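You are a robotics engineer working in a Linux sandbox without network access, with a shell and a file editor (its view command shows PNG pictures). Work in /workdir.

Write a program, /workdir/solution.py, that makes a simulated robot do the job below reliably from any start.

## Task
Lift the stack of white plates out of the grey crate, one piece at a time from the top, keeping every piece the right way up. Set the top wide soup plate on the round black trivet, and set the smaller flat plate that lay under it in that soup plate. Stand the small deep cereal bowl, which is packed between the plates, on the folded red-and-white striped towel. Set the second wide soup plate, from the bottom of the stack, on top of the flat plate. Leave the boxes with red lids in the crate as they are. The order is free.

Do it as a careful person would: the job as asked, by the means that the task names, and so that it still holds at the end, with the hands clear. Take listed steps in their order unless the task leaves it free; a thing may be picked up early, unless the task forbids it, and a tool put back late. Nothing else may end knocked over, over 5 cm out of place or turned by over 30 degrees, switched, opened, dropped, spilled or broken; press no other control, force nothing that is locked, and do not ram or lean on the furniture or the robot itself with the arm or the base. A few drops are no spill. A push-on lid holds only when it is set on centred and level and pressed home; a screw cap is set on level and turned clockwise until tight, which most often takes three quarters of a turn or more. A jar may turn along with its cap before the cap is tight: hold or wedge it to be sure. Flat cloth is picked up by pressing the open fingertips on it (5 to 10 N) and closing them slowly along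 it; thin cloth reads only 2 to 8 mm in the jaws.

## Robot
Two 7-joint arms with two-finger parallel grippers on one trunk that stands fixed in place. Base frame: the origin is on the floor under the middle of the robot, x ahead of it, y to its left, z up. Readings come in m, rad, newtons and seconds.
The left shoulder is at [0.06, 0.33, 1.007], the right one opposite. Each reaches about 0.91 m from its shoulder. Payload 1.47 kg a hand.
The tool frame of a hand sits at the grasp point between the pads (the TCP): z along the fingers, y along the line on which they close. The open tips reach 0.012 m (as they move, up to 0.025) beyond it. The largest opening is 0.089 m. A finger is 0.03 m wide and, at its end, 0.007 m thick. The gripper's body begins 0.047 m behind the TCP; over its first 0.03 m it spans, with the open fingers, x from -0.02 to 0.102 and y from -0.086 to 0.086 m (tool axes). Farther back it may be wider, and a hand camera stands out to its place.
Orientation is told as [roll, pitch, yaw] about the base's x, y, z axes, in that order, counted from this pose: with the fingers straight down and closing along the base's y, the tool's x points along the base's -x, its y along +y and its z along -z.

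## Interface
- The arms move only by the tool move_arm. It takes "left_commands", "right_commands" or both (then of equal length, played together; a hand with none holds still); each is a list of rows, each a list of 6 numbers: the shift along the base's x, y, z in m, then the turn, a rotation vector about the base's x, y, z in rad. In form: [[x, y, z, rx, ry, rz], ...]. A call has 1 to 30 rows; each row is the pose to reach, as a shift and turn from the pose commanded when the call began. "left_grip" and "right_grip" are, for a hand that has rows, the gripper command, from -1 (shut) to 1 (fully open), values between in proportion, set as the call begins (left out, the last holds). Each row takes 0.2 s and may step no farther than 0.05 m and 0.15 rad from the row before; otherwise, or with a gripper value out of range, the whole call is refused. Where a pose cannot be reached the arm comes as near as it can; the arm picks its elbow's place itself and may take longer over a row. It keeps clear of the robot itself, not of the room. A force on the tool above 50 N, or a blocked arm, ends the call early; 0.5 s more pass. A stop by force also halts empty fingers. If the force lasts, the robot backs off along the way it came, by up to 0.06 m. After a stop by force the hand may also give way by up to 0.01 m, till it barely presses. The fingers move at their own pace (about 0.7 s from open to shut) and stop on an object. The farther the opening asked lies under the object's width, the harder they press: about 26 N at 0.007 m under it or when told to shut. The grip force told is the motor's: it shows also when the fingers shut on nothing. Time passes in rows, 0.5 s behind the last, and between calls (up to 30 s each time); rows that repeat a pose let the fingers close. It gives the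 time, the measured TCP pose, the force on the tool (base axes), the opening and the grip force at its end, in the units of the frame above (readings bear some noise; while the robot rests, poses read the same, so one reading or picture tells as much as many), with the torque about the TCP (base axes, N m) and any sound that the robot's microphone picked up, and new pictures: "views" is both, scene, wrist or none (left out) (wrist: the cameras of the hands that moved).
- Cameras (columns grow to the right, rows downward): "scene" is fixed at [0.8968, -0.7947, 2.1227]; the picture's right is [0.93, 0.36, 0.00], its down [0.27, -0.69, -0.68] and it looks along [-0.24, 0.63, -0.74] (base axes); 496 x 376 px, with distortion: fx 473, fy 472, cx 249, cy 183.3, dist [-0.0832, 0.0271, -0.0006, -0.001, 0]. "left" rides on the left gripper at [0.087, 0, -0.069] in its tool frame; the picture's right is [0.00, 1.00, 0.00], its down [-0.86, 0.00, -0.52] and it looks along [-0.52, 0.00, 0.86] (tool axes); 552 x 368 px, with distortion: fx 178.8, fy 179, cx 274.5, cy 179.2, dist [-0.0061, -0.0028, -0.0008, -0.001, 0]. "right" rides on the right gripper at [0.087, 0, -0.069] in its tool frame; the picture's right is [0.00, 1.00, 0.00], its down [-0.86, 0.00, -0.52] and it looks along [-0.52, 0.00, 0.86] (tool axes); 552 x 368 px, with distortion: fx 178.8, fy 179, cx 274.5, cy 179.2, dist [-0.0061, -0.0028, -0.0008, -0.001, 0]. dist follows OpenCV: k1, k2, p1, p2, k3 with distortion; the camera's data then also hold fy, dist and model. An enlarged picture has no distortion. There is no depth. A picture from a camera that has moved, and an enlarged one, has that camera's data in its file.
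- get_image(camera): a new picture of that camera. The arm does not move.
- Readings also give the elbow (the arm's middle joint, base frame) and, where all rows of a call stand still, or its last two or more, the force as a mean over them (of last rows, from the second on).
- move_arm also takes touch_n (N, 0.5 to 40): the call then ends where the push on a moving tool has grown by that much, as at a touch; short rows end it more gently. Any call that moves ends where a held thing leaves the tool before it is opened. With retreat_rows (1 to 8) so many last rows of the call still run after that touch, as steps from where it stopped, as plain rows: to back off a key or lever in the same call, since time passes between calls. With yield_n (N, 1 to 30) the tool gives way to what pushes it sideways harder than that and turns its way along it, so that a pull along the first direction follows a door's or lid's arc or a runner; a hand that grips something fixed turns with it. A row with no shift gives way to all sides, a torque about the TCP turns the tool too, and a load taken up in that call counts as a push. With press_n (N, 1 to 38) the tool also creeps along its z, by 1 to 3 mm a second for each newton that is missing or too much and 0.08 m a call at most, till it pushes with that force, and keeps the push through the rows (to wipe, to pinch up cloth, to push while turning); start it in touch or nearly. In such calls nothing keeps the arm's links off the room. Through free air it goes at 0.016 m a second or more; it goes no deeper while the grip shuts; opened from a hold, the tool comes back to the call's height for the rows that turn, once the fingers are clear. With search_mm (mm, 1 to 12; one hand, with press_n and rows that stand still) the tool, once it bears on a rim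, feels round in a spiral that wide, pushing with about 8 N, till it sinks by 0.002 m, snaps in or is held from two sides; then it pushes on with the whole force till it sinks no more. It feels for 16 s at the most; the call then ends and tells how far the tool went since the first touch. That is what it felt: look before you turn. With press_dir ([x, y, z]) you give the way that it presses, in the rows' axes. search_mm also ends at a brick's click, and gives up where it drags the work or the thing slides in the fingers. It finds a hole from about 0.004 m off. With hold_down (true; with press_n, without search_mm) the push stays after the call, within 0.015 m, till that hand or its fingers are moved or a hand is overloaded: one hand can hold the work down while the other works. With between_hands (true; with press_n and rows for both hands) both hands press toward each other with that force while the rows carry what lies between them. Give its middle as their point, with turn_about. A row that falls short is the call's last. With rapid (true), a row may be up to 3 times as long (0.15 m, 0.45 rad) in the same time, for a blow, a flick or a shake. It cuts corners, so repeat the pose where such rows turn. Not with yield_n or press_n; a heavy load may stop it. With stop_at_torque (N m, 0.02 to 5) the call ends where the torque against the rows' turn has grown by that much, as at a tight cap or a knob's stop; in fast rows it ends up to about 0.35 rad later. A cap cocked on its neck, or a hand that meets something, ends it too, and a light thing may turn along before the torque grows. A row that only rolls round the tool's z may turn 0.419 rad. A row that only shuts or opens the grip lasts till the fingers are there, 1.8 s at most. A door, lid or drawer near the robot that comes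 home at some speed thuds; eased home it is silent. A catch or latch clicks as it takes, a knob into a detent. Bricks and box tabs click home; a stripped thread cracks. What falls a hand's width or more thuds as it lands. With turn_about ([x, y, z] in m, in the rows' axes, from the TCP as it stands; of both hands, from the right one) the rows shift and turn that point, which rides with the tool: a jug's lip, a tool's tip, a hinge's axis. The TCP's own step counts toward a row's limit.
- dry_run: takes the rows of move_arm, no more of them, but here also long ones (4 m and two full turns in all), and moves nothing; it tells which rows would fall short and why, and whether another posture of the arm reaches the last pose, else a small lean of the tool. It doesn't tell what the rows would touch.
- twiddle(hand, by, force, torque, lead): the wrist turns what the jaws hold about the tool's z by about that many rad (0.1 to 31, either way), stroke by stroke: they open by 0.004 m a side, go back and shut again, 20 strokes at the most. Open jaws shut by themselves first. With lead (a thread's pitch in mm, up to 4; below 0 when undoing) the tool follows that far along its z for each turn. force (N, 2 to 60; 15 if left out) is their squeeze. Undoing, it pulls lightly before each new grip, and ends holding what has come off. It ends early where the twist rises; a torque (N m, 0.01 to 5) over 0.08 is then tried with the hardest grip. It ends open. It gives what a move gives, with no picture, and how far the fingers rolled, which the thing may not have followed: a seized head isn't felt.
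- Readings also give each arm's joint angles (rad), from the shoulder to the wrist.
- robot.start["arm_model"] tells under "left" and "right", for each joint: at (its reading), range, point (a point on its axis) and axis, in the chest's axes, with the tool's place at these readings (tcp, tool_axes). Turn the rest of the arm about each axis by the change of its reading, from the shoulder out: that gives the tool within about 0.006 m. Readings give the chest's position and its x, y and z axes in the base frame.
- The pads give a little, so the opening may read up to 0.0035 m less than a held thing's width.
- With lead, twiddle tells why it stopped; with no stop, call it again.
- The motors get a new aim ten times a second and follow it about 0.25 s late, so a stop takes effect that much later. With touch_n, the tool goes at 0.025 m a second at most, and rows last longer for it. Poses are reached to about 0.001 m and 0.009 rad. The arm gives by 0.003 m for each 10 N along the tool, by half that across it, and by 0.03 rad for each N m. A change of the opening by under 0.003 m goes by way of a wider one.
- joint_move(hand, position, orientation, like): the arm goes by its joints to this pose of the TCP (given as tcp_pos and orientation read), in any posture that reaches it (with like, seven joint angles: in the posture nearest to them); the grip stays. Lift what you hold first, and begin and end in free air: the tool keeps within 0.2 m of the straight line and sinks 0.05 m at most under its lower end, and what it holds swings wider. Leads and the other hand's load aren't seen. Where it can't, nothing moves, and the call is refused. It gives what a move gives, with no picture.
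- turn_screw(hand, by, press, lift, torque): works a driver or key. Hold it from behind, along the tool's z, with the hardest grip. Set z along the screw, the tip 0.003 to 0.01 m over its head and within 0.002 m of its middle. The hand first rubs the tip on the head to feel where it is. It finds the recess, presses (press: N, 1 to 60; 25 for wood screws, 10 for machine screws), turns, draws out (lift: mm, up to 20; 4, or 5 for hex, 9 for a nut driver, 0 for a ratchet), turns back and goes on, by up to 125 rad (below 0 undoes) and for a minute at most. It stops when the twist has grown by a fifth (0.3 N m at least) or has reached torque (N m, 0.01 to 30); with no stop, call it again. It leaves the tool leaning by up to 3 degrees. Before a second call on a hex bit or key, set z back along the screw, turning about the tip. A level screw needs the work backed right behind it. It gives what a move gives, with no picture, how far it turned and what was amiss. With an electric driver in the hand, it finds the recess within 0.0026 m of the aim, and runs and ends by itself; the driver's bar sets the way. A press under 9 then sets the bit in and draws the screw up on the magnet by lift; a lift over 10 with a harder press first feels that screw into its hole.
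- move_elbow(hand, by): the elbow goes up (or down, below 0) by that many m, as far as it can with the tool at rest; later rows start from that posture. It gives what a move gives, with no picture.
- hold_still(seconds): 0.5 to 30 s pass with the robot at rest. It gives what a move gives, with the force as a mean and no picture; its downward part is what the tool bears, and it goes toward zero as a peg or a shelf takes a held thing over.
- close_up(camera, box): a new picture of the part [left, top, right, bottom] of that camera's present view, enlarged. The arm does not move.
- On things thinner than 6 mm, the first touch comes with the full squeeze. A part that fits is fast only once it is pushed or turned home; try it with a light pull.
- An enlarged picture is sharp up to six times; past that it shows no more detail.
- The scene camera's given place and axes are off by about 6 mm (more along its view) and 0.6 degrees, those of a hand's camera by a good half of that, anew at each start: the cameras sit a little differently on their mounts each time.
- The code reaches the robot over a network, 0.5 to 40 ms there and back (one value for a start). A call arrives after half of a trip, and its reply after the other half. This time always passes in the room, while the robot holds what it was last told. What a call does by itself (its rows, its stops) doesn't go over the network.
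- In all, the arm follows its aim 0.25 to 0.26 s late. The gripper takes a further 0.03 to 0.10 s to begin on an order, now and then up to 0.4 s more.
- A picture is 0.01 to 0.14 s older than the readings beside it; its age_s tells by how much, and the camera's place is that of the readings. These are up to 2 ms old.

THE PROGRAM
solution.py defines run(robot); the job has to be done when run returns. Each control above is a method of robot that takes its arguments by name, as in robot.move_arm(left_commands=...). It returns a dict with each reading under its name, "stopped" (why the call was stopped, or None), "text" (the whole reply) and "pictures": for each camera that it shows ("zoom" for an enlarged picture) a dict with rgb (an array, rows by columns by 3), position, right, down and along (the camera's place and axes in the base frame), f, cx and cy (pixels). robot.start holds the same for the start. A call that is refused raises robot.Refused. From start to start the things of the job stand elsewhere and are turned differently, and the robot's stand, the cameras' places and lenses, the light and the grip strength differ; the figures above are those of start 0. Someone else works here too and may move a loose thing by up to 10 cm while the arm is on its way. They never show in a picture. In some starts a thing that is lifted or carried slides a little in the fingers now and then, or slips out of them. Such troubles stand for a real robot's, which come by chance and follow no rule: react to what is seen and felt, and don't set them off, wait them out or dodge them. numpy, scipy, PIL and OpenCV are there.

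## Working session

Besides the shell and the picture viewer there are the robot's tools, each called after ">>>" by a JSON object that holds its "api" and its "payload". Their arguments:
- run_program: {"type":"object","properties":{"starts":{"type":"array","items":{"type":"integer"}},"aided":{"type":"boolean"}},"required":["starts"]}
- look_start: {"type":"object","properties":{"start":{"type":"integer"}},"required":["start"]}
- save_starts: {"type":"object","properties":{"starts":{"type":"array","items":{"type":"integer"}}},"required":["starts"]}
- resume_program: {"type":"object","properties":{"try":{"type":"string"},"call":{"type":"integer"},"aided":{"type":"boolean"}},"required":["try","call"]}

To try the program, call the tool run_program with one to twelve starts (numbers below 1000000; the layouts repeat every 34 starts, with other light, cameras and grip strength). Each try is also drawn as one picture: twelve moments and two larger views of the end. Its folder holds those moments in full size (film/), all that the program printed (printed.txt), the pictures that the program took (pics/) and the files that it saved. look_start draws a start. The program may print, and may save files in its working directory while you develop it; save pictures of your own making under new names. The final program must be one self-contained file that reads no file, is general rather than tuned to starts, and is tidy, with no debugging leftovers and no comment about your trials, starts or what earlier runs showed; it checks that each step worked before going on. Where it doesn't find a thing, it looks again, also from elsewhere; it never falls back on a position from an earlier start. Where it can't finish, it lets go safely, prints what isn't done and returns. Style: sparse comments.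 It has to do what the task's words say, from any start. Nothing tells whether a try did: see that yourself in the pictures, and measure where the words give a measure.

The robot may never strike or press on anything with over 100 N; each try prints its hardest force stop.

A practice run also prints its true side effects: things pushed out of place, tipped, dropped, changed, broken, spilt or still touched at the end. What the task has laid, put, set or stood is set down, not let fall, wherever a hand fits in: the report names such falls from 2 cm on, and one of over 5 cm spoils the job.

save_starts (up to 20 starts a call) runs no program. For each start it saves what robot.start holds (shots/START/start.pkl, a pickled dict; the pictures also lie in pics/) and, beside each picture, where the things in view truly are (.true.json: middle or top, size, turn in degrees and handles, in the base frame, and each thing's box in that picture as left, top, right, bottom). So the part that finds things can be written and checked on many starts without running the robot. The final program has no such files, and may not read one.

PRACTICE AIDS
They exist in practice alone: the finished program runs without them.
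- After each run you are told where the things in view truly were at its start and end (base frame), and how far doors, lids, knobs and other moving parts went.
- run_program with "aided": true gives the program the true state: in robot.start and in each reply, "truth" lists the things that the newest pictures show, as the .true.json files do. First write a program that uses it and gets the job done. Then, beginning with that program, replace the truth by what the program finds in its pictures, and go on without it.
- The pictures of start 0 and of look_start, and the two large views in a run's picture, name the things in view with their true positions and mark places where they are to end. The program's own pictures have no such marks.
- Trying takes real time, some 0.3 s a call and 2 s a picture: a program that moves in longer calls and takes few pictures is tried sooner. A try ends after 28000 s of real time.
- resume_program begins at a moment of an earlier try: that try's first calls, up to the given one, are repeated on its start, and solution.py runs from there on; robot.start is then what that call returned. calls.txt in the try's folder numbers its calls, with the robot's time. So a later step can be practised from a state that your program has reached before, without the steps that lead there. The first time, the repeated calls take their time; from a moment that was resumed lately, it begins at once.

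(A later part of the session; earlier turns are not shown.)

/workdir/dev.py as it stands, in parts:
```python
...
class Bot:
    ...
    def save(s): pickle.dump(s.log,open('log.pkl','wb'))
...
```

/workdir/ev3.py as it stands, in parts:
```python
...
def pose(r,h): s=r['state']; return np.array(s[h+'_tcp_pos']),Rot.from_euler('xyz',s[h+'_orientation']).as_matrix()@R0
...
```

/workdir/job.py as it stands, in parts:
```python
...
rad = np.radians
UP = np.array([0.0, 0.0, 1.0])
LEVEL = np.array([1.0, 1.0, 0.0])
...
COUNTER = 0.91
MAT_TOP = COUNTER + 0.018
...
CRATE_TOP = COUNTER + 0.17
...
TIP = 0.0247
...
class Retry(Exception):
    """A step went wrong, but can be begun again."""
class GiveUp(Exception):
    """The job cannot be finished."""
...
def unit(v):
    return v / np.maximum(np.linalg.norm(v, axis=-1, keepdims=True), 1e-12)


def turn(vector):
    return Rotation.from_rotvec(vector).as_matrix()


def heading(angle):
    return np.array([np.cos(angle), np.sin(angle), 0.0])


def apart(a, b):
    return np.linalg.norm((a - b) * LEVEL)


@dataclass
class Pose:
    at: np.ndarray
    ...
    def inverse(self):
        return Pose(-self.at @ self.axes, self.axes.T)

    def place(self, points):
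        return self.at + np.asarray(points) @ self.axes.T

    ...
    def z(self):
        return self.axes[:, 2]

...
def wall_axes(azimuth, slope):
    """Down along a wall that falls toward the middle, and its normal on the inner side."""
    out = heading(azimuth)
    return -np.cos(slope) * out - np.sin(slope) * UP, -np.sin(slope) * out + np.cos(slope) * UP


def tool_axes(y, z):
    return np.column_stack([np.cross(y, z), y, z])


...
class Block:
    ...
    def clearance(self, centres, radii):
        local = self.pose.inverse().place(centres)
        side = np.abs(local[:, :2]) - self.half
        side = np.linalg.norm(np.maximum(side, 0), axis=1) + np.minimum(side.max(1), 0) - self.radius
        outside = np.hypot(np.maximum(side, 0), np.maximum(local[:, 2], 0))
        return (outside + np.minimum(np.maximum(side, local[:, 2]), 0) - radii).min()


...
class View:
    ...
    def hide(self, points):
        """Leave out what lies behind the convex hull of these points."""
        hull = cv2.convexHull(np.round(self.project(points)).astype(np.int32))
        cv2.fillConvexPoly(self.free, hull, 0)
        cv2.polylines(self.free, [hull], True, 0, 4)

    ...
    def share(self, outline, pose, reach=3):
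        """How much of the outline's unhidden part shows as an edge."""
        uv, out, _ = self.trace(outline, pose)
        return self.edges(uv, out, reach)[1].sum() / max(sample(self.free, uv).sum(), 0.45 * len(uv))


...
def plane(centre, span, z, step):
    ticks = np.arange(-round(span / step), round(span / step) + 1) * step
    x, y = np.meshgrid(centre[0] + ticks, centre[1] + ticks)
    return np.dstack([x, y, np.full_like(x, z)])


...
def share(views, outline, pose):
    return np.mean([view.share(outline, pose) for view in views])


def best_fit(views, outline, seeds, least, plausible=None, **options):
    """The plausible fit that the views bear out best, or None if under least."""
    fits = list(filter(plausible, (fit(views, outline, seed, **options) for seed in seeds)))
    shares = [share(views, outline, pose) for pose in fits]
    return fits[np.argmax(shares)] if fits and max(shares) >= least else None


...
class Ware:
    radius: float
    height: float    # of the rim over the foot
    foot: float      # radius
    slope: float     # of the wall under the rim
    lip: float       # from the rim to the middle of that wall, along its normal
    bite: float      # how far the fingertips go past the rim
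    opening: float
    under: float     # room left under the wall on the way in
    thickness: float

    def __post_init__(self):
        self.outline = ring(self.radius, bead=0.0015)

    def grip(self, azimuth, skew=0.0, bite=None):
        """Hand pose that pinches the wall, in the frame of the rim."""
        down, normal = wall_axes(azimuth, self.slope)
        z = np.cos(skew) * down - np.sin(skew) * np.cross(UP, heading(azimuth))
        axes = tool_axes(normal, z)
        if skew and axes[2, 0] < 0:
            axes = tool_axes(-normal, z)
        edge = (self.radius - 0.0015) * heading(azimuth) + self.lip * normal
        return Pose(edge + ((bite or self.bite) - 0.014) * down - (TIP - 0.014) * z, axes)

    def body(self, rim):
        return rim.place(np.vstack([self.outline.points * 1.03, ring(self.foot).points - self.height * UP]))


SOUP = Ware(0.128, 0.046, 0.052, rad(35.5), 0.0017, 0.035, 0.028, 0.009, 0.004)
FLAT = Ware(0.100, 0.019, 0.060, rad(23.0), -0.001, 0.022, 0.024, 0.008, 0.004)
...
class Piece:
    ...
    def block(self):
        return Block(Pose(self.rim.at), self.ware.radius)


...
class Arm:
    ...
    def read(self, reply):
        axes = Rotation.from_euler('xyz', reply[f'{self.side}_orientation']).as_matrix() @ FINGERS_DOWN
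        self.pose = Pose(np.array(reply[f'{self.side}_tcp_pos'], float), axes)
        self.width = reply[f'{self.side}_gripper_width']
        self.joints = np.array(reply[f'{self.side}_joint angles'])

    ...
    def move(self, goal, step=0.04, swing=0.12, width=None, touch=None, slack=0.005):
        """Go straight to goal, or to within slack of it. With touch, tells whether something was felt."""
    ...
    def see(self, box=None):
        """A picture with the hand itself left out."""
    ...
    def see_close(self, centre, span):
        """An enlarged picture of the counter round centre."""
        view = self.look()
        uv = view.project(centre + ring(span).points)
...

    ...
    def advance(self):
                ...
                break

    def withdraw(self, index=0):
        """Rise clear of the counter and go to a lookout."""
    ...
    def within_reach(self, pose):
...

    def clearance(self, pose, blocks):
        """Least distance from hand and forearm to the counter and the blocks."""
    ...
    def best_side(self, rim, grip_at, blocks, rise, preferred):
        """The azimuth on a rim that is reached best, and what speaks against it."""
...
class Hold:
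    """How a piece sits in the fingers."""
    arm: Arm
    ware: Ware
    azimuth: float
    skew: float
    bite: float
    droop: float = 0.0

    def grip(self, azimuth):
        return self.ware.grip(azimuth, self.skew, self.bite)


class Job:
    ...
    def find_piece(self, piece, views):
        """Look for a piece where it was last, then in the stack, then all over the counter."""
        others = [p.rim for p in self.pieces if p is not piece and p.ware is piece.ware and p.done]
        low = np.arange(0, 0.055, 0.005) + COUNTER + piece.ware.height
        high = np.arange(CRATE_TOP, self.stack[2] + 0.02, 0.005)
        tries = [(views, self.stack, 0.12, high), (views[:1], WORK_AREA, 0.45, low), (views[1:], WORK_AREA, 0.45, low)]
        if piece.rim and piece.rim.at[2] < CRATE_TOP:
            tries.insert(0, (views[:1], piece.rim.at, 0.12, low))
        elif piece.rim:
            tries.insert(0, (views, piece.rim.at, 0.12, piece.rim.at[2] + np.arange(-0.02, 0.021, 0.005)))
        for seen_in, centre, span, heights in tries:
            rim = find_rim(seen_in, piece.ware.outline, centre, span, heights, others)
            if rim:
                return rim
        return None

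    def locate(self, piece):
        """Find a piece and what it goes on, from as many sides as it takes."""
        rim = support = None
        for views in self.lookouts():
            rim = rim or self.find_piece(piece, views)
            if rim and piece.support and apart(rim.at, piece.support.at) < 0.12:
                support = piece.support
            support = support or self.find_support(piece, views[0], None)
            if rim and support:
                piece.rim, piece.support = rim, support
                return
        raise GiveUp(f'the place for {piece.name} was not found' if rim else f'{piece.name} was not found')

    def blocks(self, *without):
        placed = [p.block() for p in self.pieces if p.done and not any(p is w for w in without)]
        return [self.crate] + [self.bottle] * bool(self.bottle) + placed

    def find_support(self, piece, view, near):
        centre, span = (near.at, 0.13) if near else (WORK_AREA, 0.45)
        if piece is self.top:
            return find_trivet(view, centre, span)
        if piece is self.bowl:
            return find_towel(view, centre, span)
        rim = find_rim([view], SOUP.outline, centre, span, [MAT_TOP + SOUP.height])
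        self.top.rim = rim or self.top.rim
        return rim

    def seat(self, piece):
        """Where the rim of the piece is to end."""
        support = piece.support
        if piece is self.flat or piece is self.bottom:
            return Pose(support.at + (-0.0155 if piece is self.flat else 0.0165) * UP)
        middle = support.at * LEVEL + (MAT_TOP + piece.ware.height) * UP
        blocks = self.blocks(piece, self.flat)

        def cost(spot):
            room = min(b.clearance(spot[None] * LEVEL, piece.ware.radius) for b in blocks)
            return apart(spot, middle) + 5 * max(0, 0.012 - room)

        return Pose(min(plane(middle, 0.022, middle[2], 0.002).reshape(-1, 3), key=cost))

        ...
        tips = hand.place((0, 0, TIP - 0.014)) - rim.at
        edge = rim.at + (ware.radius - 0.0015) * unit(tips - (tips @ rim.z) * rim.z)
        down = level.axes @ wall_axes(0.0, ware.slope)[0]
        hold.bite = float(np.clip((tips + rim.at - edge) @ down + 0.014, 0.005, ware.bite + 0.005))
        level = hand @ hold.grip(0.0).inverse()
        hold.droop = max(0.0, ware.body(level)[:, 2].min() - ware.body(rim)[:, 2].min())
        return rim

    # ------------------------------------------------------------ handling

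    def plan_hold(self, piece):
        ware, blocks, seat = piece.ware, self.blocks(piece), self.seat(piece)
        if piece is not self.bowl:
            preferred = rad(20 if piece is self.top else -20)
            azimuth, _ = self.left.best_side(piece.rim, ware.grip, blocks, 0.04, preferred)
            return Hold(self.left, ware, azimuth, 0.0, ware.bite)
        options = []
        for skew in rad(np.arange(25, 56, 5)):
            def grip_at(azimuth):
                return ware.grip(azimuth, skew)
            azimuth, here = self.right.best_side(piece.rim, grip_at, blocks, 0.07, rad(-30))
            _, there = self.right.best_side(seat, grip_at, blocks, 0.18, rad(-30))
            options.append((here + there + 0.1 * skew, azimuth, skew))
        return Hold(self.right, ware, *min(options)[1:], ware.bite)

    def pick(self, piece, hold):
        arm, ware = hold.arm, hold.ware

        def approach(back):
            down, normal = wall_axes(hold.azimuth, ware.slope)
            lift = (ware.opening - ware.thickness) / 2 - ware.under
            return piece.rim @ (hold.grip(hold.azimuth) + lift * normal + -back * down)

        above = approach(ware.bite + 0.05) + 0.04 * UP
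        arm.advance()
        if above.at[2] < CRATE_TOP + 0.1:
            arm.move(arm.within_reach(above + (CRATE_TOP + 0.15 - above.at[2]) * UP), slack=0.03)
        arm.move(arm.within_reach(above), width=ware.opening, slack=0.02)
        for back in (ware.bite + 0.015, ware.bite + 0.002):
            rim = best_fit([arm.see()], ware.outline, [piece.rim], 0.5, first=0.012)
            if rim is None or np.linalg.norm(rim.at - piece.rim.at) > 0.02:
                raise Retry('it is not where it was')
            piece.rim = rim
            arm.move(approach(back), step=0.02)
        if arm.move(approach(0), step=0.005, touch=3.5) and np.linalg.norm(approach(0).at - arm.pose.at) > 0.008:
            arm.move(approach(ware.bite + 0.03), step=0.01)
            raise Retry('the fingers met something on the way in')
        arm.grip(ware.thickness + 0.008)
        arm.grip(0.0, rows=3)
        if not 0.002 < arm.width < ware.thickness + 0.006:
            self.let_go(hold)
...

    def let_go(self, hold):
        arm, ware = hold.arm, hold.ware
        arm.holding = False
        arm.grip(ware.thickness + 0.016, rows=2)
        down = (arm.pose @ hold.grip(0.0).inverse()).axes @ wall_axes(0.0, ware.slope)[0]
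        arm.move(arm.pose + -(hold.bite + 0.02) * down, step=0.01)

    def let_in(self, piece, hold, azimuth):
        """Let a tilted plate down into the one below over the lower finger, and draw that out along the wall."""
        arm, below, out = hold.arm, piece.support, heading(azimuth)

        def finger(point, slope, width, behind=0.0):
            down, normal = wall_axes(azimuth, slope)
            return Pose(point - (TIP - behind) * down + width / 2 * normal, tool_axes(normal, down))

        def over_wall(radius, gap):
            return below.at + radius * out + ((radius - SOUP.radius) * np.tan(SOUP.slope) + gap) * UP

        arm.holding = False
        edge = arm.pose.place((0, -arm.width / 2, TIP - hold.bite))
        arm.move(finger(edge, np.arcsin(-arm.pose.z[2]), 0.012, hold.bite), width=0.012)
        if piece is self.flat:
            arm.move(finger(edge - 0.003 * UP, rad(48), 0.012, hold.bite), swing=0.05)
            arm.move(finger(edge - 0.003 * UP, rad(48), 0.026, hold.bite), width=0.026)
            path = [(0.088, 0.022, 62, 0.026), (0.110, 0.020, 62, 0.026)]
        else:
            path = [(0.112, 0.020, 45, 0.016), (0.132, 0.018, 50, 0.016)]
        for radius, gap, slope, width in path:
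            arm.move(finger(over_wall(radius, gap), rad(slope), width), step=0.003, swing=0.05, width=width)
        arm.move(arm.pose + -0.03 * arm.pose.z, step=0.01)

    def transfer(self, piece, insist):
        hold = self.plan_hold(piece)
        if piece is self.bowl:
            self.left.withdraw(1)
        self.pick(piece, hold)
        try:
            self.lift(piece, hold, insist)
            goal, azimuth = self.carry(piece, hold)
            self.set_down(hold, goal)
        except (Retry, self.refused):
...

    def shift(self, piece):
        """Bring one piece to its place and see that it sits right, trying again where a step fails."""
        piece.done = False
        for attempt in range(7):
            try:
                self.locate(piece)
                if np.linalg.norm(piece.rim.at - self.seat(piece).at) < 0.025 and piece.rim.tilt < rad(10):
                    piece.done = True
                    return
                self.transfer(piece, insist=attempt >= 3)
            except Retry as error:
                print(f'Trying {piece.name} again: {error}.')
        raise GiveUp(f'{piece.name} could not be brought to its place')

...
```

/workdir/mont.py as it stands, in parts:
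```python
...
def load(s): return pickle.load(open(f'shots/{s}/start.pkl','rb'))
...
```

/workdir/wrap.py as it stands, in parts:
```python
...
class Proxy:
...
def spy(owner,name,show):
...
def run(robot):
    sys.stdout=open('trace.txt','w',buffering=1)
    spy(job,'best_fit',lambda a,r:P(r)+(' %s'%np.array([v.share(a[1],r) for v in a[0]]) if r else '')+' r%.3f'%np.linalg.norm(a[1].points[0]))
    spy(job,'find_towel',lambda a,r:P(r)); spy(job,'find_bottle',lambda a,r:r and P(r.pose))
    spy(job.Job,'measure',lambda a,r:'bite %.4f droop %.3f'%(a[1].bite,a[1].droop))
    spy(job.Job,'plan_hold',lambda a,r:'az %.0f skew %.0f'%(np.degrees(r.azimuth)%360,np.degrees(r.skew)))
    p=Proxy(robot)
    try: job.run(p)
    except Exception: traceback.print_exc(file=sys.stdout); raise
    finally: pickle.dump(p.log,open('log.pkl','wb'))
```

```bash
cd /workdir; cp job.py /tmp/job_v2.py; python3 - <<'E'
s=open('job.py').read()
def rep(a,b,n=1):
    global s
    assert s.count(a)==n,(a,s.count(a))
    s=s.replace(a,b)
def between(a,b,new):
    global s
    i=s.index(a); j=s.index(b,i)
    s=s[:i]+new+s[j:]
between("    bite: float      # how far","    def __post_init__","""    thickness: float
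    opening: float   # of the jaws on the way in
    under: float     # room left under the wall on the way in
    bite: float      # how far the fingertips should go past the rim
    least_bite: float

""")
rep("def grip(self, azimuth, skew=0.0, bite=None):","def grip(self, azimuth, skew, bite):")
rep("((bite or self.bite) - 0.014)","(bite - 0.014)")
between("SOUP = Ware","@dataclass\nclass Piece","""SOUP = Ware(0.128, 0.046, 0.052, rad(35.5), 0.0017, 0.004, 0.022, 0.0035, 0.047, 0.034)
FLAT = Ware(0.100, 0.019, 0.060, rad(23.0), -0.001, 0.004, 0.022, 0.006, 0.040, 0.026)
BOWL = Ware(0.075, 0.066, 0.035, rad(76.0), 0.0007, 0.013, 0.034, 0.0095, 0.037, 0.025)


""")
rep('''    droop: float = 0.0

    def grip(self, azimuth):
        return self.ware.grip(azimuth, self.skew, self.bite)
''','''    width: float = 0.0
    droop: float = 0.0

    def grip(self, azimuth):
        return self.ware.grip(azimuth, self.skew, self.bite)

    def approach(self, back):
        """The pose of the open hand, that far back from the grip, in the frame of the rim."""
        down, normal = wall_axes(self.azimuth, self.ware.slope)
        lift = (self.ware.opening - self.ware.thickness) / 2 - self.ware.under
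        return self.grip(self.azimuth) + (lift * normal - back * down)

    def firm(self):
        return self.bite > self.ware.least_bite and self.droop < 0.015 and self.arm.width < self.width + 0.004
''')
rep('''        high = np.arange(CRATE_TOP, self.stack[2] + 0.02, 0.005)
''','''        high = np.arange(self.stack[2] - 0.04 if piece is self.top else CRATE_TOP, self.stack[2] + 0.02, 0.005)
''')
rep('''                return
        raise GiveUp(f'the place for {piece.name} was not found' if rim else f'{piece.name} was not found')
''','''                return
        if not (rim and piece.support):
            raise GiveUp(f'the place for {piece.name} was not found' if rim else f'{piece.name} was not found')
        piece.rim = rim
''')
between("    def blocks(self","    def find_support",'''    def nested(self, piece):
        return piece is self.flat or piece is self.bottom

    def neighbours(self, piece):
        """What stands round the place of a piece."""
        others = [self.top] if piece is self.bowl else [self.bowl]
        return [self.crate] + [self.bottle] * bool(self.bottle) + [p.block() for p in others if p.done]

''')
between("    def seat(self","    # ------------------------------------------------------------ handling",'''    def clear_spot(self, piece, middle, margin):
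        """The point nearest to middle where the piece keeps about that margin from its neighbours."""
        def cost(spot):
            room = min(b.clearance(spot[None] * LEVEL, piece.ware.radius) for b in self.neighbours(piece))
            return apart(spot, middle) + 5 * max(0, margin - room)

        return min(plane(middle, 0.018, middle[2], 0.002).reshape(-1, 3), key=cost)

    def seat(self, piece):
        """Where the rim of the piece is to end."""
        if self.nested(piece):
            return Pose(piece.support.at + (-0.0155 if piece is self.flat else 0.0165) * UP)
        return Pose(self.clear_spot(piece, piece.support.at * LEVEL + (MAT_TOP + piece.ware.height) * UP, 0.006))

    def measure(self, hold, views):
        """See how far the held piece has slid or sagged; gives its rim."""
        ware, hand = hold.ware, hold.arm.pose
        down = wall_axes(0.0, ware.slope)[0]
        seeds = []
        for bite in np.arange(0.008, hold.bite + 0.02, 0.004):
            level = hand @ ware.grip(0.0, hold.skew, bite).inverse()
            tips = Pose(ware.radius * heading(0.0) + bite * down)
            for sag in rad(np.arange(-3, 43, 3)):
                seeds.append(level @ tips @ Pose(np.zeros(3), turn((0, -sag, 0))) @ tips.inverse())
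        seeds.sort(key=lambda seed: -share(views, ware.outline, seed))
        rim = best_fit(views, ware.outline, seeds[:3], 0.3)
        level = hand @ hold.grip(0.0).inverse()
        if rim is None:
            return level
        pads = hand.place((0, 0, TIP - 0.014)) - rim.at
        edge = (ware.radius - 0.0015) * unit(pads - (pads @ rim.z) * rim.z)
        bite = (pads - edge) @ level.axes @ down + 0.014
        if abs(bite - hold.bite) > 0.004:
            hold.bite = float(np.clip(bite, 0.005, 0.06))
            level = hand @ hold.grip(0.0).inverse()
        hold.droop = max(0.0, ware.body(level)[:, 2].min() - ware.body(rim)[:, 2].min())
        return rim

''')
between("    def plan_hold(self","    def let_go(",'''    def plan_hold(self, piece):
        ware, blocks = piece.ware, self.neighbours(piece)

        def side(arm, rim, skew, rise, preferred):
            return arm.best_side(rim, lambda azimuth: ware.grip(azimuth, skew, ware.bite), blocks, rise, rad(preferred))

        if piece is not self.bowl:
            azimuth, _ = side(self.left, piece.rim, 0.0, 0.04, 20 if piece is self.top else -20)
            return Hold(self.left, ware, azimuth, 0.0, ware.bite)
        options = []
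        for skew in rad(np.arange(25, 56, 5)):
            azimuth, here = side(self.right, piece.rim, skew, 0.07, -30)
            _, there = side(self.right, self.seat(piece), skew, 0.18, -30)
            options.append((here + there + 0.1 * skew, azimuth, skew))
        return Hold(self.right, ware, *min(options)[1:], ware.bite)

    def aim(self, piece, hold):
        """Find the rim anew from close by, and how deep a grip there is room for."""
        rim = best_fit([hold.arm.see()], piece.ware.outline, [piece.rim], 0.5, first=0.012)
        if rim is None or np.linalg.norm(rim.at - piece.rim.at) > 0.02:
            raise Retry('it is not where it was')
        piece.rim, hold.bite = rim, piece.ware.bite
        if piece is self.flat:
            hold.bite = np.clip(0.022 + (rim.at - self.stack) @ heading(hold.azimuth), 0.015, FLAT.bite)
        elif rim.at[2] < MAT_TOP + piece.ware.height - 0.005:
            hold.bite -= 0.008

    def pinch(self, piece, hold):
        arm, ware = hold.arm, hold.ware
        goal = piece.rim @ hold.approach(0)
        arm.move(piece.rim @ hold.approach(0.014), step=0.005, touch=3.5) or arm.move(goal, step=0.003, touch=3.5)
        short = np.linalg.norm(goal.at - arm.pose.at)
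        if short > 0.014:
            arm.move(piece.rim @ hold.approach(hold.bite + 0.03), step=0.01)
            raise Retry('the fingers met something on the way in')
        hold.bite -= short * (short > 0.002)
        arm.move(piece.rim @ hold.grip(hold.azimuth), width=ware.thickness + 0.007)
        arm.grip(0.0, rows=3)
        if not 0.002 < arm.width < ware.thickness + 0.008:
            self.let_go(hold)
            raise Retry('the fingers did not close on the rim')
        arm.holding, hold.width = True, arm.width

    def draw_out(self, piece, hold):
        """Shift the flat plate on the bowl until it juts out far enough for a deep grip, and take that."""
        arm = hold.arm
        shift = (FLAT.bite - hold.bite) * heading(hold.azimuth)
        arm.move(arm.pose + 0.008 * UP, step=0.004)
        arm.move(arm.pose + shift, step=0.006)
        arm.move(arm.pose + -0.018 * UP, step=0.002, touch=2)
        arm.holding = False
        arm.grip(FLAT.opening, rows=2)
        piece.rim += shift
        try:
            self.aim(piece, hold)
        except Retry:
            self.let_go(hold)
            raise
        self.pinch(piece, hold)

    def pick(self, piece, hold):
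        arm = hold.arm
        above = piece.rim @ hold.approach(hold.bite + 0.05) + 0.04 * UP
        arm.advance()
        if above.at[2] < CRATE_TOP + 0.1:
            arm.move(arm.within_reach(above + (CRATE_TOP + 0.15 - above.at[2]) * UP), slack=0.03)
        arm.move(arm.within_reach(above), width=piece.ware.opening, slack=0.02)
        for gap in (0.015, 0.003):
            self.aim(piece, hold)
            arm.move(piece.rim @ hold.approach(hold.bite + gap), step=0.02)
        self.aim(piece, hold)
        self.pinch(piece, hold)
        for _ in range(2):
            if piece is self.flat and hold.bite < FLAT.bite - 0.007:
                self.draw_out(piece, hold)

    def tilted(self, piece, hold, azimuth):
        """The grip with the near edge raised, to leave room for the lower finger over a plate below."""
        tilt = rad(13 if piece is self.flat else 6 if piece is self.bottom else 0)
        lean = (FLAT.radius if piece is self.flat else SOUP.foot) * np.sin(tilt)
        return Pose(lean * UP, turn(tilt * np.cross(heading(azimuth), UP))) @ hold.grip(azimuth)

    def lift(self, piece, hold, insist):
        """Lift the piece clear of the stack in two steps, seeing that it stays firm."""
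        arm = hold.arm
        high = Pose(piece.rim.at * LEVEL + (max(piece.rim.at[2], CRATE_TOP + 0.04) + 0.11) * UP)
        for goal, step in ((arm.pose + 0.035 * UP, 0.008), (high @ self.tilted(piece, hold, hold.azimuth), 0.02)):
            arm.move(arm.within_reach(goal), step, slack=0.04)
            self.measure(hold, [self.left.see(), self.right.see()])
            if not (hold.firm() or insist):
                raise Retry('it slid in the fingers')

    def carry(self, piece, hold):
        """Bring the piece close over its support, which is looked at anew on the way. Gives the grip's azimuth."""
        arm = hold.arm
        for rise in (0.26, 0.11, 0.11, 0.11):
            entry = Pose(self.clear_spot(piece, self.seat(piece).at, 0.018))
            azimuth, _ = arm.best_side(entry, lambda a: self.tilted(piece, hold, a), self.neighbours(piece), 0.15, rad(-28))
            goal = entry @ self.tilted(piece, hold, azimuth) + (rise + hold.droop * (rise < 0.2)) * UP
            arm.move(arm.within_reach(goal), step=0.025, slack=0.04)
            views = [self.left.see() if arm is self.left else self.left.see_close(entry.at, 0.22), self.right.see()]
            views[0].hide(hold.ware.body(self.measure(hold, views)))
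            seen = self.find_support(piece, views[0], piece.support)
            moved = seen and apart(seen.at, piece.support.at) > 0.012
            piece.support = seen or piece.support
            if rise < 0.2 and not moved:
                break
        arm.move(entry @ self.tilted(piece, hold, azimuth) + (0.025 + hold.droop) * UP, step=0.02, slack=0.015)
        return azimuth

    def set_down(self, hold, goal):
        arm = hold.arm
        if arm.pose.at[2] > goal.at[2] + 0.015 + hold.droop:
            arm.move(goal + (0.018 + hold.droop) * UP, step=0.01, slack=0.01)
        for _ in range(5):
            if not arm.move(goal + -0.022 * UP, step=0.003, touch=2.5):
                raise Retry('there is nothing under it')
            if arm.pose.at[2] < goal.at[2] + 0.008:
                return
        if arm.pose.at[2] > goal.at[2] + 0.02:
            raise Retry('it does not go down')

    def put_back(self, piece, hold):
        """Set a held piece down where it was taken from, or failing that on whatever is under it."""
        arm = hold.arm
        goal = piece.rim @ hold.grip(hold.azimuth)
        try:
            if apart(arm.pose.at, goal.at) > 0.03:
                arm.rise(goal.at[2] + 0.1)
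                arm.move(arm.within_reach(goal + 0.11 * UP), step=0.02, slack=0.04)
            self.set_down(hold, goal)
        except Retry:
            if arm.holding:
                arm.move(arm.pose + (COUNTER - arm.pose.at[2]) * UP, step=0.005, touch=4)
        self.let_go(hold)

''')
between("    def let_go(","    def shift(",'''    def let_go(self, hold):
        arm, ware = hold.arm, hold.ware
        down, normal = np.dot(wall_axes(0.0, ware.slope), (arm.pose @ hold.grip(0.0).inverse()).axes.T)
        arm.holding = False
        arm.grip(ware.thickness + 0.008, rows=2)
        arm.move(arm.pose + 0.003 * normal, width=ware.thickness + 0.016)
        arm.move(arm.pose + -(hold.bite + 0.02) * down, step=0.01)

    def let_in(self, piece, hold, azimuth):
        """Let a tilted plate down into the one below over the lower finger, and draw that out along the wall."""
        arm, below, out = hold.arm, piece.support, heading(azimuth)

        def finger(point, slope, width, behind=0.0):
            down, normal = wall_axes(azimuth, slope)
            return Pose(point - (TIP - behind) * down + width / 2 * normal, tool_axes(normal, down))

        def over_wall(radius, gap):
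            return below.at + radius * out + ((radius - SOUP.radius) * np.tan(SOUP.slope) + gap) * UP

        arm.holding = False
        edge = arm.pose.place((0, -arm.width / 2, TIP - hold.bite))
        arm.move(finger(edge, np.arcsin(-arm.pose.z[2]), 0.012, hold.bite), width=0.012)
        if piece is self.flat:
            arm.move(finger(edge, np.arcsin(-arm.pose.z[2]), 0.026, hold.bite), width=0.026)
            arm.move(finger(edge, rad(54), 0.026, hold.bite), swing=0.05)
            path = [(0.088, 0.022, 62, 0.026), (0.110, 0.020, 62, 0.026)]
        else:
            path = [(0.112, 0.020, 45, 0.016), (0.132, 0.018, 50, 0.016)]
        for radius, gap, slope, width in path:
            arm.move(finger(over_wall(radius, gap), rad(slope), width), step=0.003, swing=0.05, width=width)
        arm.move(arm.pose + -0.03 * arm.pose.z, step=0.01)

    def transfer(self, piece, insist):
        hold = self.plan_hold(piece)
        if piece is self.bowl:
            self.left.withdraw(1)
        try:
            self.pick(piece, hold)
            self.lift(piece, hold, insist)
            azimuth = self.carry(piece, hold)
            # The finger draws the flat plate back a little as it leaves.
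            ahead = 0.005 * (piece is self.flat) * (UP * np.tan(SOUP.slope) - heading(azimuth))
            self.set_down(hold, self.seat(piece) @ self.tilted(piece, hold, azimuth) + ahead)
        except (Retry, self.refused):
            if hold.arm.holding:
                self.put_back(piece, hold)
            raise
        piece.rim = self.seat(piece)
        if self.nested(piece):
            self.let_in(piece, hold, azimuth)
        else:
            self.let_go(hold)

''')
rep("range(7):\n            try:\n                self.locate","range(9):\n            try:\n                self.locate")
rep("insist=attempt >= 3","insist=attempt >= 5")
rep('''    def aim(self, piece, hold):''','''    def aim(self, piece, hold):''')
open('job.py','w').write(s)
w=open('wrap.py').read()
w=w.replace("    p=Proxy(robot)\n","    spy(job.Job,'survey',lambda a,r:'stack %s'%a[0].stack); spy(job.Job,'pinch',lambda a,r:'bite %.4f'%a[2].bite)\n    p=Proxy(robot)\n")
open('wrap.py','w').write(w)
E
python3 -c "import job"
```

```text
(no output)
```

>>> {"api": "run_program", "payload": {"starts": [0,6], "aided": true}}

```text
start 0: the program ran to its end; ended at 250 s after 183 calls; force stops 0; side effects: none; picture: runs/017_start0/film.png
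truly, at the start (base frame, m): striped soup bowl middle [0.759, -0.125, 1.188], turned 0.0 degrees; trivet middle [0.862, 0.148, 0.919], turned 14.0 degrees; side plate middle [0.75, -0.13, 1.168], turned 0.0 degrees; cereal bowl middle [0.75, -0.13, 1.129], turned 0.0 degrees; folded tea towel middle [0.619, 0.24, 0.918], turned -15.0 degrees; striped soup bowl middle [0.75, -0.13, 1.113], turned 0.0 degrees
truly, at the end (base frame, m): striped soup bowl middle [0.864, 0.154, 0.952], turned -25.0 degrees; trivet middle [0.862, 0.148, 0.919], turned 14.0 degrees; side plate middle [0.861, 0.156, 0.949], turned 13.0 degrees; cereal bowl middle [0.613, 0.257, 0.961], turned 29.0 degrees; folded tea towel middle [0.619, 0.24, 0.918], turned -15.0 degrees; striped soup bowl middle [0.863, 0.153, 0.969], turned 30.0 degrees
truly, parts that move: top sink unit drawer slides from 0 (shut) to 475 (open) mm: 0 at the start, 0 to 0 on the way, 0 at the end; second sink unit drawer slides from 0 (shut) to 475 (open) mm: 0 at the start, 0 to 0 on the way, 0 at the end

start 6: the program ran to its end; ended at 266 s after 195 calls; force stops 0; side effects: none; picture: runs/017_start6/film.png
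truly, at the start (base frame, m): striped soup bowl middle [0.809, -0.125, 1.188], turned 0.0 degrees; trivet middle [0.893, 0.163, 0.919], turned 165.0 degrees; side plate middle [0.8, -0.13, 1.168], turned 0.0 degrees; cereal bowl middle [0.8, -0.13, 1.129], turned 0.0 degrees; folded tea towel middle [0.655, 0.178, 0.918], turned 110.0 degrees; striped soup bowl middle [0.8, -0.13, 1.113], turned 0.0 degrees
truly, at the end (base frame, m): striped soup bowl middle [0.9, 0.162, 0.952], turned -25.0 degrees; trivet middle [0.893, 0.163, 0.919], turned 165.0 degrees; side plate middle [0.891, 0.17, 0.95], turned 11.0 degrees; cereal bowl middle [0.641, 0.181, 0.961], turned 30.0 degrees; folded tea towel middle [0.655, 0.178, 0.918], turned 110.0 degrees; striped soup bowl middle [0.899, 0.163, 0.969], turned 23.0 degrees
truly, parts that move: top sink unit drawer slides from 0 (shut) to 475 (open) mm: 0 at the start, 0 to 0 on the way, 0 at the end; second sink unit drawer slides from 0 (shut) to 475 (open) mm: 0 at the start, 0 to 0 on the way, 0 at the end
```

```bash
cd /workdir; python3 summ.py 017; python3 slides.py '017_*'; cut -c1-150 runs/017_start6/trace.txt | grep -v -E "withdraw|joint_move|best_fit" | sed -e 's/ q \[.*\] / /' -e "s/{'stopped.*/TOUCH/" | sed -n '/survey/,$p' | head -125
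```

```text
017_start0 top  6/t0 flat  4/t2 last  1/t2 bowl 18/t0 | 43-43-37-37 40-40-40-40 37-37v13-33v12-33v12 47-47-41-41 | pop snap 
017_start6 top  7/t0 flat 12/t5 last  1/t5 bowl 14/t0 | 48-43-43-43  37-37-37-37 41-41v11-41v13-29 47-47-43-43 | Trying the flat plate again: it is not where it was. pop snap 
017_start0 stripe F24 [-2. 55. 98.] t1 w4 @50 [-1. 55. 98.] t1 w4 @53 [ -2.  55. 104.] t1 w4 @58 [ -2.  55. 104.] t1 w4 @62 [-2. 27. 84.] t5 w5 @106 [-2. 28. 84.] t15 w5 @110 [-3. 27. 84.] t15 w5 @114 [-2. 27. 85.] t15 w5 @117 [-21.  60.  37.] t4 w14 @159 [-21.  60.  38.] t8 w14 @162 [-21.  59.  41.] t10 w14 @166 [-22.  58.  41.] t10 w14 @169 [ 2. 53. 94.] t2 w5 @218 [ 0. 55. 96.] t7 w4 @221 [ -1.  55. 101.] t5 w4 @225 [ -1.  55. 100.] t6 w4 @228
017_start6 stripe F27 [ -3.  53. 100.] t2 w5 @50 [ -4.  53. 101.] t2 w5 @52 [ -4.  53. 100.] t2 w5 @57 [ -3.  52. 100.] t2 w5 @60 [ 1. 28. 84.] t7 w4 @128 [ 1. 27. 84.] t15 w4 @131 [ 2. 27. 83.] t15 w4 @135 [ 1. 28. 83.] t15 w4 @138 [-17.  59.  33.] t4 w15 @181 [-17.  59.  34.] t6 w15 @183 [-17.  59.  35.] t7 w15 @188 [-17.  59.  34.] t7 w15 @191 [-0. 55. 95.] t1 w6 @234 [-0. 55. 94.] t7 w6 @238 [ 1. 54. 99.] t7 w5 @242 [ 1. 53. 98.] t7 w5 @246
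   ~ survey stack [ 0.796 -0.131  1.211]
   ~ plan_hold az 165 skew 0
16 38 l pick [0.6264, -0.0786, 1.2989] F [-0.3, 0.6, 0.5] T0.05 w 0.0217 
       oblong b [0.8, -0.13, 1.081] t0 | plastic  [0.8, -0.13, 0.995] t0 | square b [0.8, -0.13, 1.013] t0
18 41 l pick [0.6604, -0.0806, 1.2423] F [0.8, -0.1, -0.7] T0.04 w 0.0217 
20 42 l pick [0.6691, -0.0844, 1.2334] F [0.1, 0.2, -0.2] T0.05 w 0.0217 
22 44 l pinch<pick [0.697, -0.0939, 1.2114] F [0.1, 0.2, -0.1] T0.04 w 0.0217 
23 45 l pinch<pick [0.7045, -0.0968, 1.2051] F [0.8, -1.4, 1.0] T0.03 w 0.0217 {'heard': 'pop', 'stopped in row 5 (left hand)'
24 46 l pinch<pick [0.7013, -0.0938, 1.2002] F [0.2, 0.5, -0.2] T0.02 w 0.0109 {'heard': 'snap'}
25 47 l grip<pinch [0.7022, -0.0944, 1.1997] F [1.2, 0.4, 0.2] T0.22 w 0.0047 
   ~ pinch bite 0.0427
26 50 l lift [0.7013, -0.0941, 1.2349] F [0.0, 0.3, -5.6] T0.57 w 0.0047 
       cereal b [0.8, -0.13, 1.128] t0 | oblong b [0.8, -0.13, 1.08] t0 | side pla [0.8, -0.13, 1.167] t0 | striped  [0.8, -0.13, 1.112] t0 | striped 
   ~ measure bite 0.0485 droop 0.006
29 52 l lift [0.6623, -0.0699, 1.3112] F [-0.2, -0.3, -5.3] T0.58 w 0.0047 
       striped  [0.77, -0.104, 1.295] t2
   ~ measure bite 0.0434 droop 0.005
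32 57 l carry [0.8073, 0.2365, 1.2267] F [-0.1, -1.1, -4.1] T0.56 w 0.0047 
       dish soa [1.11, 0.23, 1.022] t0 | striped  [0.892, 0.163, 1.213] t2
       striped  [0.893, 0.163, 1.213] t2
   ~ measure bite 0.0434 droop 0.004
35 60 l carry [0.8082, 0.2365, 1.0772] F [-0.3, -0.2, -5.3] T0.51 w 0.0047 
       striped  [0.893, 0.163, 1.061] t2
   ~ measure bite 0.0434 droop 0.002
38 62 l carry [0.8099, 0.231, 0.9914] F [-0.5, 1.0, -3.9] T0.59 w 0.0047 
39 63 l set_down [0.8081, 0.2321, 0.9836] F [1.5, -0.7, -6.7] T0.89 w 0.0039 
40 66 l set_down [0.8086, 0.2359, 0.9671] F [1.1, 0.1, -3.0] T0.36 w 0.0039 TOUCH
41 68 l grip<let_go [0.8085, 0.2362, 0.9658] F [1.0, 0.2, -0.1] T0.02 w 0.012 
42 69 l let_go [0.8096, 0.235, 0.9695] F [-0.1, 0.0, -0.2] T0.06 w 0.0196 
43 71 l let_go [0.7696, 0.2663, 1.0034] F [-0.4, -0.1, 0.0] T0.04 w 0.0196 
       striped  [0.898, 0.163, 0.952] t0
   ~ plan_hold az 128 skew 0
53 86 l pick [0.6965, -0.002, 1.2458] F [0.1, -0.7, 0.3] T0.01 w 0.0228 
55 88 l pick [0.7161, -0.0262, 1.1954] F [0.0, -0.4, 0.3] T0.01 w 0.0228 
57 89 l pick [0.7243, -0.0337, 1.1901] F [-0.2, 0.0, -0.4] T0.04 w 0.0228 
59 90 l pinch<pick [0.7286, -0.0401, 1.1898] F [-0.4, -0.1, -0.1] T0.03 w 0.0228 
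60 91 l pinch<pick [0.7366, -0.0502, 1.1819] F [0.2, -0.3, -0.1] T0.01 w 0.0228 
61 92 l pinch<pick [0.7351, -0.0491, 1.1787] F [0.0, -0.1, 0.0] T0.03 w 0.011 
62 95 l grip<pinch [0.7352, -0.0489, 1.1805] F [0.0, 0.6, -3.2] T0.38 w 0.0039 
   ~ pinch bite 0.0185
63 96 l draw_out<pick [0.7362, -0.0488, 1.1875] F [0.4, 0.5, -3.0] T0.34 w 0.0039 
64 98 l draw_out<pick [0.7219, -0.0317, 1.1874] F [0.6, 0.0, -4.2] T0.37 w 0.0039 
65 100 l draw_out<pick [0.7221, -0.0331, 1.1813] F [0.4, 0.4, -2.9] T0.27 w 0.0039 TOUCH
66 101 l grip<draw_out [0.7221, -0.0331, 1.1814] F [1.3, -0.8, -0.3] T0.02 w 0.0221 
       side pla [0.787, -0.117, 1.168] t4
68 103 l grip<let_go [0.7224, -0.0327, 1.1815] F [-0.4, -0.1, 0.9] T0.03 w 0.012 
69 104 l let_go<draw_out [0.7238, -0.0339, 1.1829] F [0.2, -0.4, -0.1] T0.02 w 0.0206 
70 105 l let_go<draw_out [0.6994, -0.0047, 1.1986] F [-0.6, -0.1, 0.3] T0.01 w 0.0206 
Trying the flat plate again: it is not where it was.
   ~ plan_hold az 128 skew 0
78 118 l pick [0.6825, 0.0132, 1.2622] F [0.5, 0.9, 0.2] T0.03 w 0.0219 
80 119 l pick [0.7037, -0.0195, 1.2024] F [0.2, -0.2, 0.5] T0.02 w 0.0219 
82 120 l pick [0.7117, -0.0229, 1.2014] F [-1.0, 0.1, 0.3] T0.04 w 0.0219 
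84 122 l pinch<pick [0.7252, -0.04, 1.1897] F [-0.2, -0.2, -0.2] T0.03 w 0.0219 
85 123 l pinch<pick [0.7329, -0.0511, 1.1819] F [-0.1, 0.2, 0.3] T0.03 w 0.0219 
86 124 l pinch<pick [0.7325, -0.0498, 1.1796] F [0.1, 0.3, -1.0] T0.02 w 0.0107 
87 126 l grip<pinch [0.7326, -0.0498, 1.1799] F [0.4, 1.0, 0.1] T0.22 w 0.0043 
   ~ pinch bite 0.0367
88 128 l lift [0.7335, -0.0505, 1.2155] F [0.5, -0.2, -2.8] T0.32 w 0.0043 
       side pla [0.788, -0.118, 1.201] t7
   ~ measure bite 0.0367 droop 0.004
91 131 l lift [0.671, -0.0155, 1.3238] F [0.7, 0.0, -4.7] T0.27 w 0.0043 
       side pla [0.723, -0.081, 1.297] t15
       side pla [0.723, -0.081, 1.298] t15
   ~ measure bite 0.0367 droop 0.004
94 135 l carry [0.7887, 0.2231, 1.26] F [0.6, 0.6, -3.3] T0.27 w 0.0043 
       side pla [0.854, 0.171, 1.233] t15
   ~ measure bite 0.0367 droop 0.004
97 138 l carry [0.8341, 0.2153, 1.1082] F [0.1, 0.3, -2.5] T0.28 w 0.0043 
       side pla [0.899, 0.163, 1.082] t15
   ~ measure bite 0.0367 droop 0.004
100 141 l carry [0.83, 0.2154, 1.0265] F [-0.4, 0.1, -3.3] T0.28 w 0.0043 
101 142 l set_down [0.8347, 0.2149, 1.021] F [0.8, -0.3, -3.4] T0.28 w 0.0043 
102 144 l set_down [0.8342, 0.2134, 1.0018] F [0.2, -0.3, -2.2] T0.16 w 0.0043 TOUCH
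103 146 l let_in [0.8362, 0.2127, 1.0061] F [-3.1, 2.0, -0.6] T0.02 w 0.0125 
104 147 l let_in [0.8391, 0.2098, 1.0097] F [-0.7, 0.3, -1.4] T0.01 w 0.0267 
105 149 l let_in [0.8391, 0.21, 1.0058] F [-2.2, 1.3, -1.8] T0.07 w 0.0267 
106 150 l let_in [0.8302, 0.2182, 0.9959] F [-2.3, 0.7, -2.3] T0.06 w 0.0267 
107 153 l let_in [0.8138, 0.2313, 1.0095] F [0.3, 0.1, -0.8] T0.02 w 0.0264 
108 155 l let_in [0.8031, 0.2401, 1.0355] F [-0.2, -0.4, 0.6] T0.04 w 0.0264 
       side pla [0.891, 0.17, 0.95] t5 | striped  [0.9, 0.162, 0.952] t0
   ~ find_towel [0.65, 0.176, 0.928] t0
   ~ plan_hold az 151 skew 35
119 171 r pick [0.681, -0.1013, 1.2729] F [-0.2, 0.1, -0.7] T0.02 w 0.0342 
121 173 r pick [0.7243, -0.0947, 1.196] F [-0.1, -0.3, 1.4] T0.04 w 0.0342 
123 174 r pick [0.7283, -0.0937, 1.1852] F [-0.5, -0.1, 0.2] T0.03 w 0.0342 
125 176 r pinch<pick [0.7333, -0.0991, 1.1557] F [-1.0, 0.1, 0.0] T0.04 w 0.0342 
126 177 r pinch<pick [0.7364, -0.1018, 1.1434] F [0.1, -0.6, -0.6] T0.02 w 0.0342 
127 178 r pinch<pick [0.7364, -0.1017, 1.1433] F [-0.2, -0.7, -0.6] T0.02 w 0.0199 
128 179 r grip<pinch [0.7359, -0.1014, 1.1457] F [-0.3, -0.5, 2.5] T0.39 w 0.0147 
   ~ pinch bite 0.0370
129 181 r lift [0.7362, -0.1019, 1.1785] F [0.2, 0.2, -2.8] T0.21 w 0.0147 
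       cereal b [0.797, -0.131, 1.158] t4
       cereal b [0.797, -0.131, 1.159] t4
   ~ measure bite 0.0412 droop 0.008
132 183 r lift [0.6985, -0.1118, 1.2547] F [-0.1, 0.2, -2.9] T0.20 w 0.0147 
       cereal b [0.76, -0.139, 1.233] t6
   ~ measure bite 0.0412 droop 0.011
135 188 r carry [0.5537, 0.1403, 1.2367] F [0.6, -0.4, -2.7] T0.20 w 0.0147 
       cereal b [0.62, 0.147, 1.214] t7
   ~ measure bite 0.0412 droop 0.013
   ~ find_towel [0.6467, 0.178, 0.928] t0
139 191 r carry [0.578, 0.1713, 1.099] F [0.1, -0.1, -3.5] T0.22 w 0.0147 
       cereal b [0.644, 0.178, 1.076] t7
   ~ measure bite 0.0286 droop 0.005
   ~ find_towel [0.6469, 0.179, 0.928] t0
143 193 r carry [0.5753, 0.1694, 1.0196] F [0.2, -1.2, -3.2] T0.22 w 0.0147 
144 194 r set_down [0.5751, 0.172, 1.0107] F [0.1, 0.0, -2.3] T0.22 w 0.0147 
145 196 r set_down [0.5751, 0.1736, 0.9856] F [-0.7, -0.1, -2.0] T0.06 w 0.0147 TOUCH
146 198 r grip<let_go [0.5746, 0.1738, 0.9857] F [-0.9, 0.9, 0.1] T0.05 w 0.0207 
147 199 r let_go [0.5778, 0.1738, 0.9862] F [-0.1, 0.0, 0.5] T0.00 w 0.0287 
148 200 r let_go [0.5657, 0.173, 1.033] F [0.1, 0.3, 0.0] T0.02 w 0.0287 
       cereal b [0.641, 0.181, 0.961] t0
   ~ plan_hold az 116 skew 0
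159 224 l pick [0.7147, 0.034, 1.2242] F [-0.3, 0.2, 0.9] T0.02 w 0.0227 
161 225 l pick [0.7324, 0.0074, 1.1624] F [1.2, 0.8, 0.6] T0.02 w 0.0227 
163 226 l pick [0.7344, -0.0009, 1.1579] F [0.2, -0.3, -0.2] T0.06 w 0.0227 
165 228 l pinch<pick [0.7494, -0.0243, 1.1359] F [-1.3, 0.1, 0.7] T0.03 w 0.0227 
166 230 l pinch<pick [0.7535, -0.0351, 1.1282] F [-0.5, -0.1, 0.0] T0.01 w 0.0227 
167 231 l pinch<pick [0.7528, -0.0336, 1.1251] F [-1.2, 0.9, -1.5] T0.03 w 0.0118 
168 233 l grip<pinch [0.7523, -0.0335, 1.1246] F [0.5, 0.4, -1.0] T0.51 w 0.0058 
   ~ pinch bite 0.0470
169 234 l lift [0.747, -0.0314, 1.1614] F [0.1, -0.1, -6.1] T0.55 w 0.0058 
       striped  [0.794, -0.13, 1.152] t1
   ~ measure bite 0.0470 droop 0.000
```

```bash
cd /workdir; for r in 017_start6 017_start0; do sed -n '/grip<draw_out/,+5p' runs/$r/trace.txt | cut -c1-150; done; grep -B2 -A1 heard runs/016_start22/trace.txt runs/017_start0/trace.txt runs/012_*/trace.txt | grep -v "^--" | cut -c1-190 | head -40; python3 - <<'E'
import pickle,numpy as np
from PIL import Image
L=pickle.load(open('/workdir/runs/017_start6/log.pkl','rb'))
ims=[list(r['pictures'].values())[0]['rgb'] for r in L if r['n'] in (58,67)]
Image.fromarray(np.hstack([np.rot90(i,-1) for i in ims])).save('/workdir/view/a.png')
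E
```

```text
66 101 l grip<draw_out [0.7221, -0.0331, 1.1814] F [1.3, -0.8, -0.3] T0.02 w 0.0221 q [0.2 0.4 1.  0.4] 
       side pla [0.787, -0.117, 1.168] t4
   ~ best_fit [0.7539, -0.084, 1.185] t4 [0.67] r0.099
68 103 l grip<let_go [0.7224, -0.0327, 1.1815] F [-0.4, -0.1, 0.9] T0.03 w 0.012 q [0.2 0.4 1.  0.4] 
69 104 l let_go<draw_out [0.7238, -0.0339, 1.1829] F [0.2, -0.4, -0.1] T0.02 w 0.0206 q [0.2 0.4 1.  0.4] 
70 105 l let_go<draw_out [0.6994, -0.0047, 1.1986] F [-0.6, -0.1, 0.3] T0.01 w 0.0206 q [0.1 0.3 1.  0.4] 
66 99 l grip<draw_out [0.6764, -0.0306, 1.1832] F [-0.3, -0.8, 0.0] T0.02 w 0.0219 q [0.3 0.2 1.1 0.4] 
       cereal b [0.75, -0.129, 1.129] t0 | oblong b [0.75, -0.13, 1.08] t0 | side pla [0.738, -0.113, 1.168] t5
   ~ best_fit [0.7371, -0.1079, 1.176] t3 [0.613] r0.099
68 100 l pinch<draw_out [0.6788, -0.032, 1.1825] F [-0.6, -0.2, 0.0] T0.04 w 0.0219 q [0.3 0.3 1.  0.4] 
69 102 l pinch<draw_out [0.6881, -0.0399, 1.1761] F [0.2, 0.2, 0.3] T0.04 w 0.0219 q [0.3 0.3 0.9 0.4] 
70 103 l pinch<draw_out [0.6867, -0.0383, 1.1761] F [0.5, -0.1, 2.1] T0.06 w 0.0112 q [0.3 0.3 1.  0.4] 
runs/016_start22/trace.txt-97 148 r set_down<put_back [0.6799, -0.1151, 1.1694] F [0.6, 0.8, -2.5] T0.15 w 0.0139 q [0.1 0.3 0.3 1.1] {'stopped in row 3 (right hand)': 'the force on the tool
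runs/016_start22/trace.txt-98 149 r set_down<put_back [0.6804, -0.1147, 1.1695] F [0.4, -0.5, -2.3] T0.03 w 0.0139 q [0.1 0.3 0.3 1.1] {'stopped in row 2 (right hand)': 'the force on the too
runs/016_start22/trace.txt:99 151 r put_back [0.6801, -0.1151, 1.1537] F [-0.3, 1.0, -1.8] T0.03 w 0.0139 q [0.1 0.3 0.3 1.1] {'heard': 'pop', 'stopped in row 5 (right hand)': 'the force on 
runs/016_start22/trace.txt:100 152 r grip<let_go [0.6806, -0.114, 1.1537] F [0.2, 1.3, -0.6] T0.03 w 0.0286 q [0.1 0.3 0.3 1.1] {'heard': 'snap'}
runs/016_start22/trace.txt-101 154 r let_go<put_back [0.6666, -0.1097, 1.2084] F [0.3, -0.1, -0.9] T0.01 w 0.0286 q [0.1 0.3 0.3 1.2] 
runs/017_start0/trace.txt-23 45 l pinch<pick [0.6533, -0.1017, 1.2049] F [0.2, -0.9, 0.3] T0.02 w 0.0219 q [ 0.7  0.4 -0.7  0.7] {'stopped in row 5 (left hand)': 'the force on the tool chang
runs/017_start0/trace.txt-24 46 l pinch<pick [0.6495, -0.0988, 1.2003] F [1.0, -1.2, 0.9] T0.04 w 0.011 q [ 0.7  0.3 -0.7  0.7] 
runs/017_start0/trace.txt:25 48 l grip<pinch [0.6491, -0.0987, 1.1995] F [0.1, 0.9, 1.5] T0.17 w 0.0042 q [ 0.6  0.3 -0.7  0.7] {'heard': 'pop'}
runs/017_start0/trace.txt-   ~ pinch bite 0.0426
runs/017_start0/trace.txt:26 50 l lift [0.6484, -0.0991, 1.234] F [0.3, 1.0, -4.8] T0.54 w 0.0042 q [ 0.7  0.4 -0.6  0.8] {'heard': 'snap'}
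runs/017_start0/trace.txt-       striped  [0.757, -0.126, 1.221] t1
```

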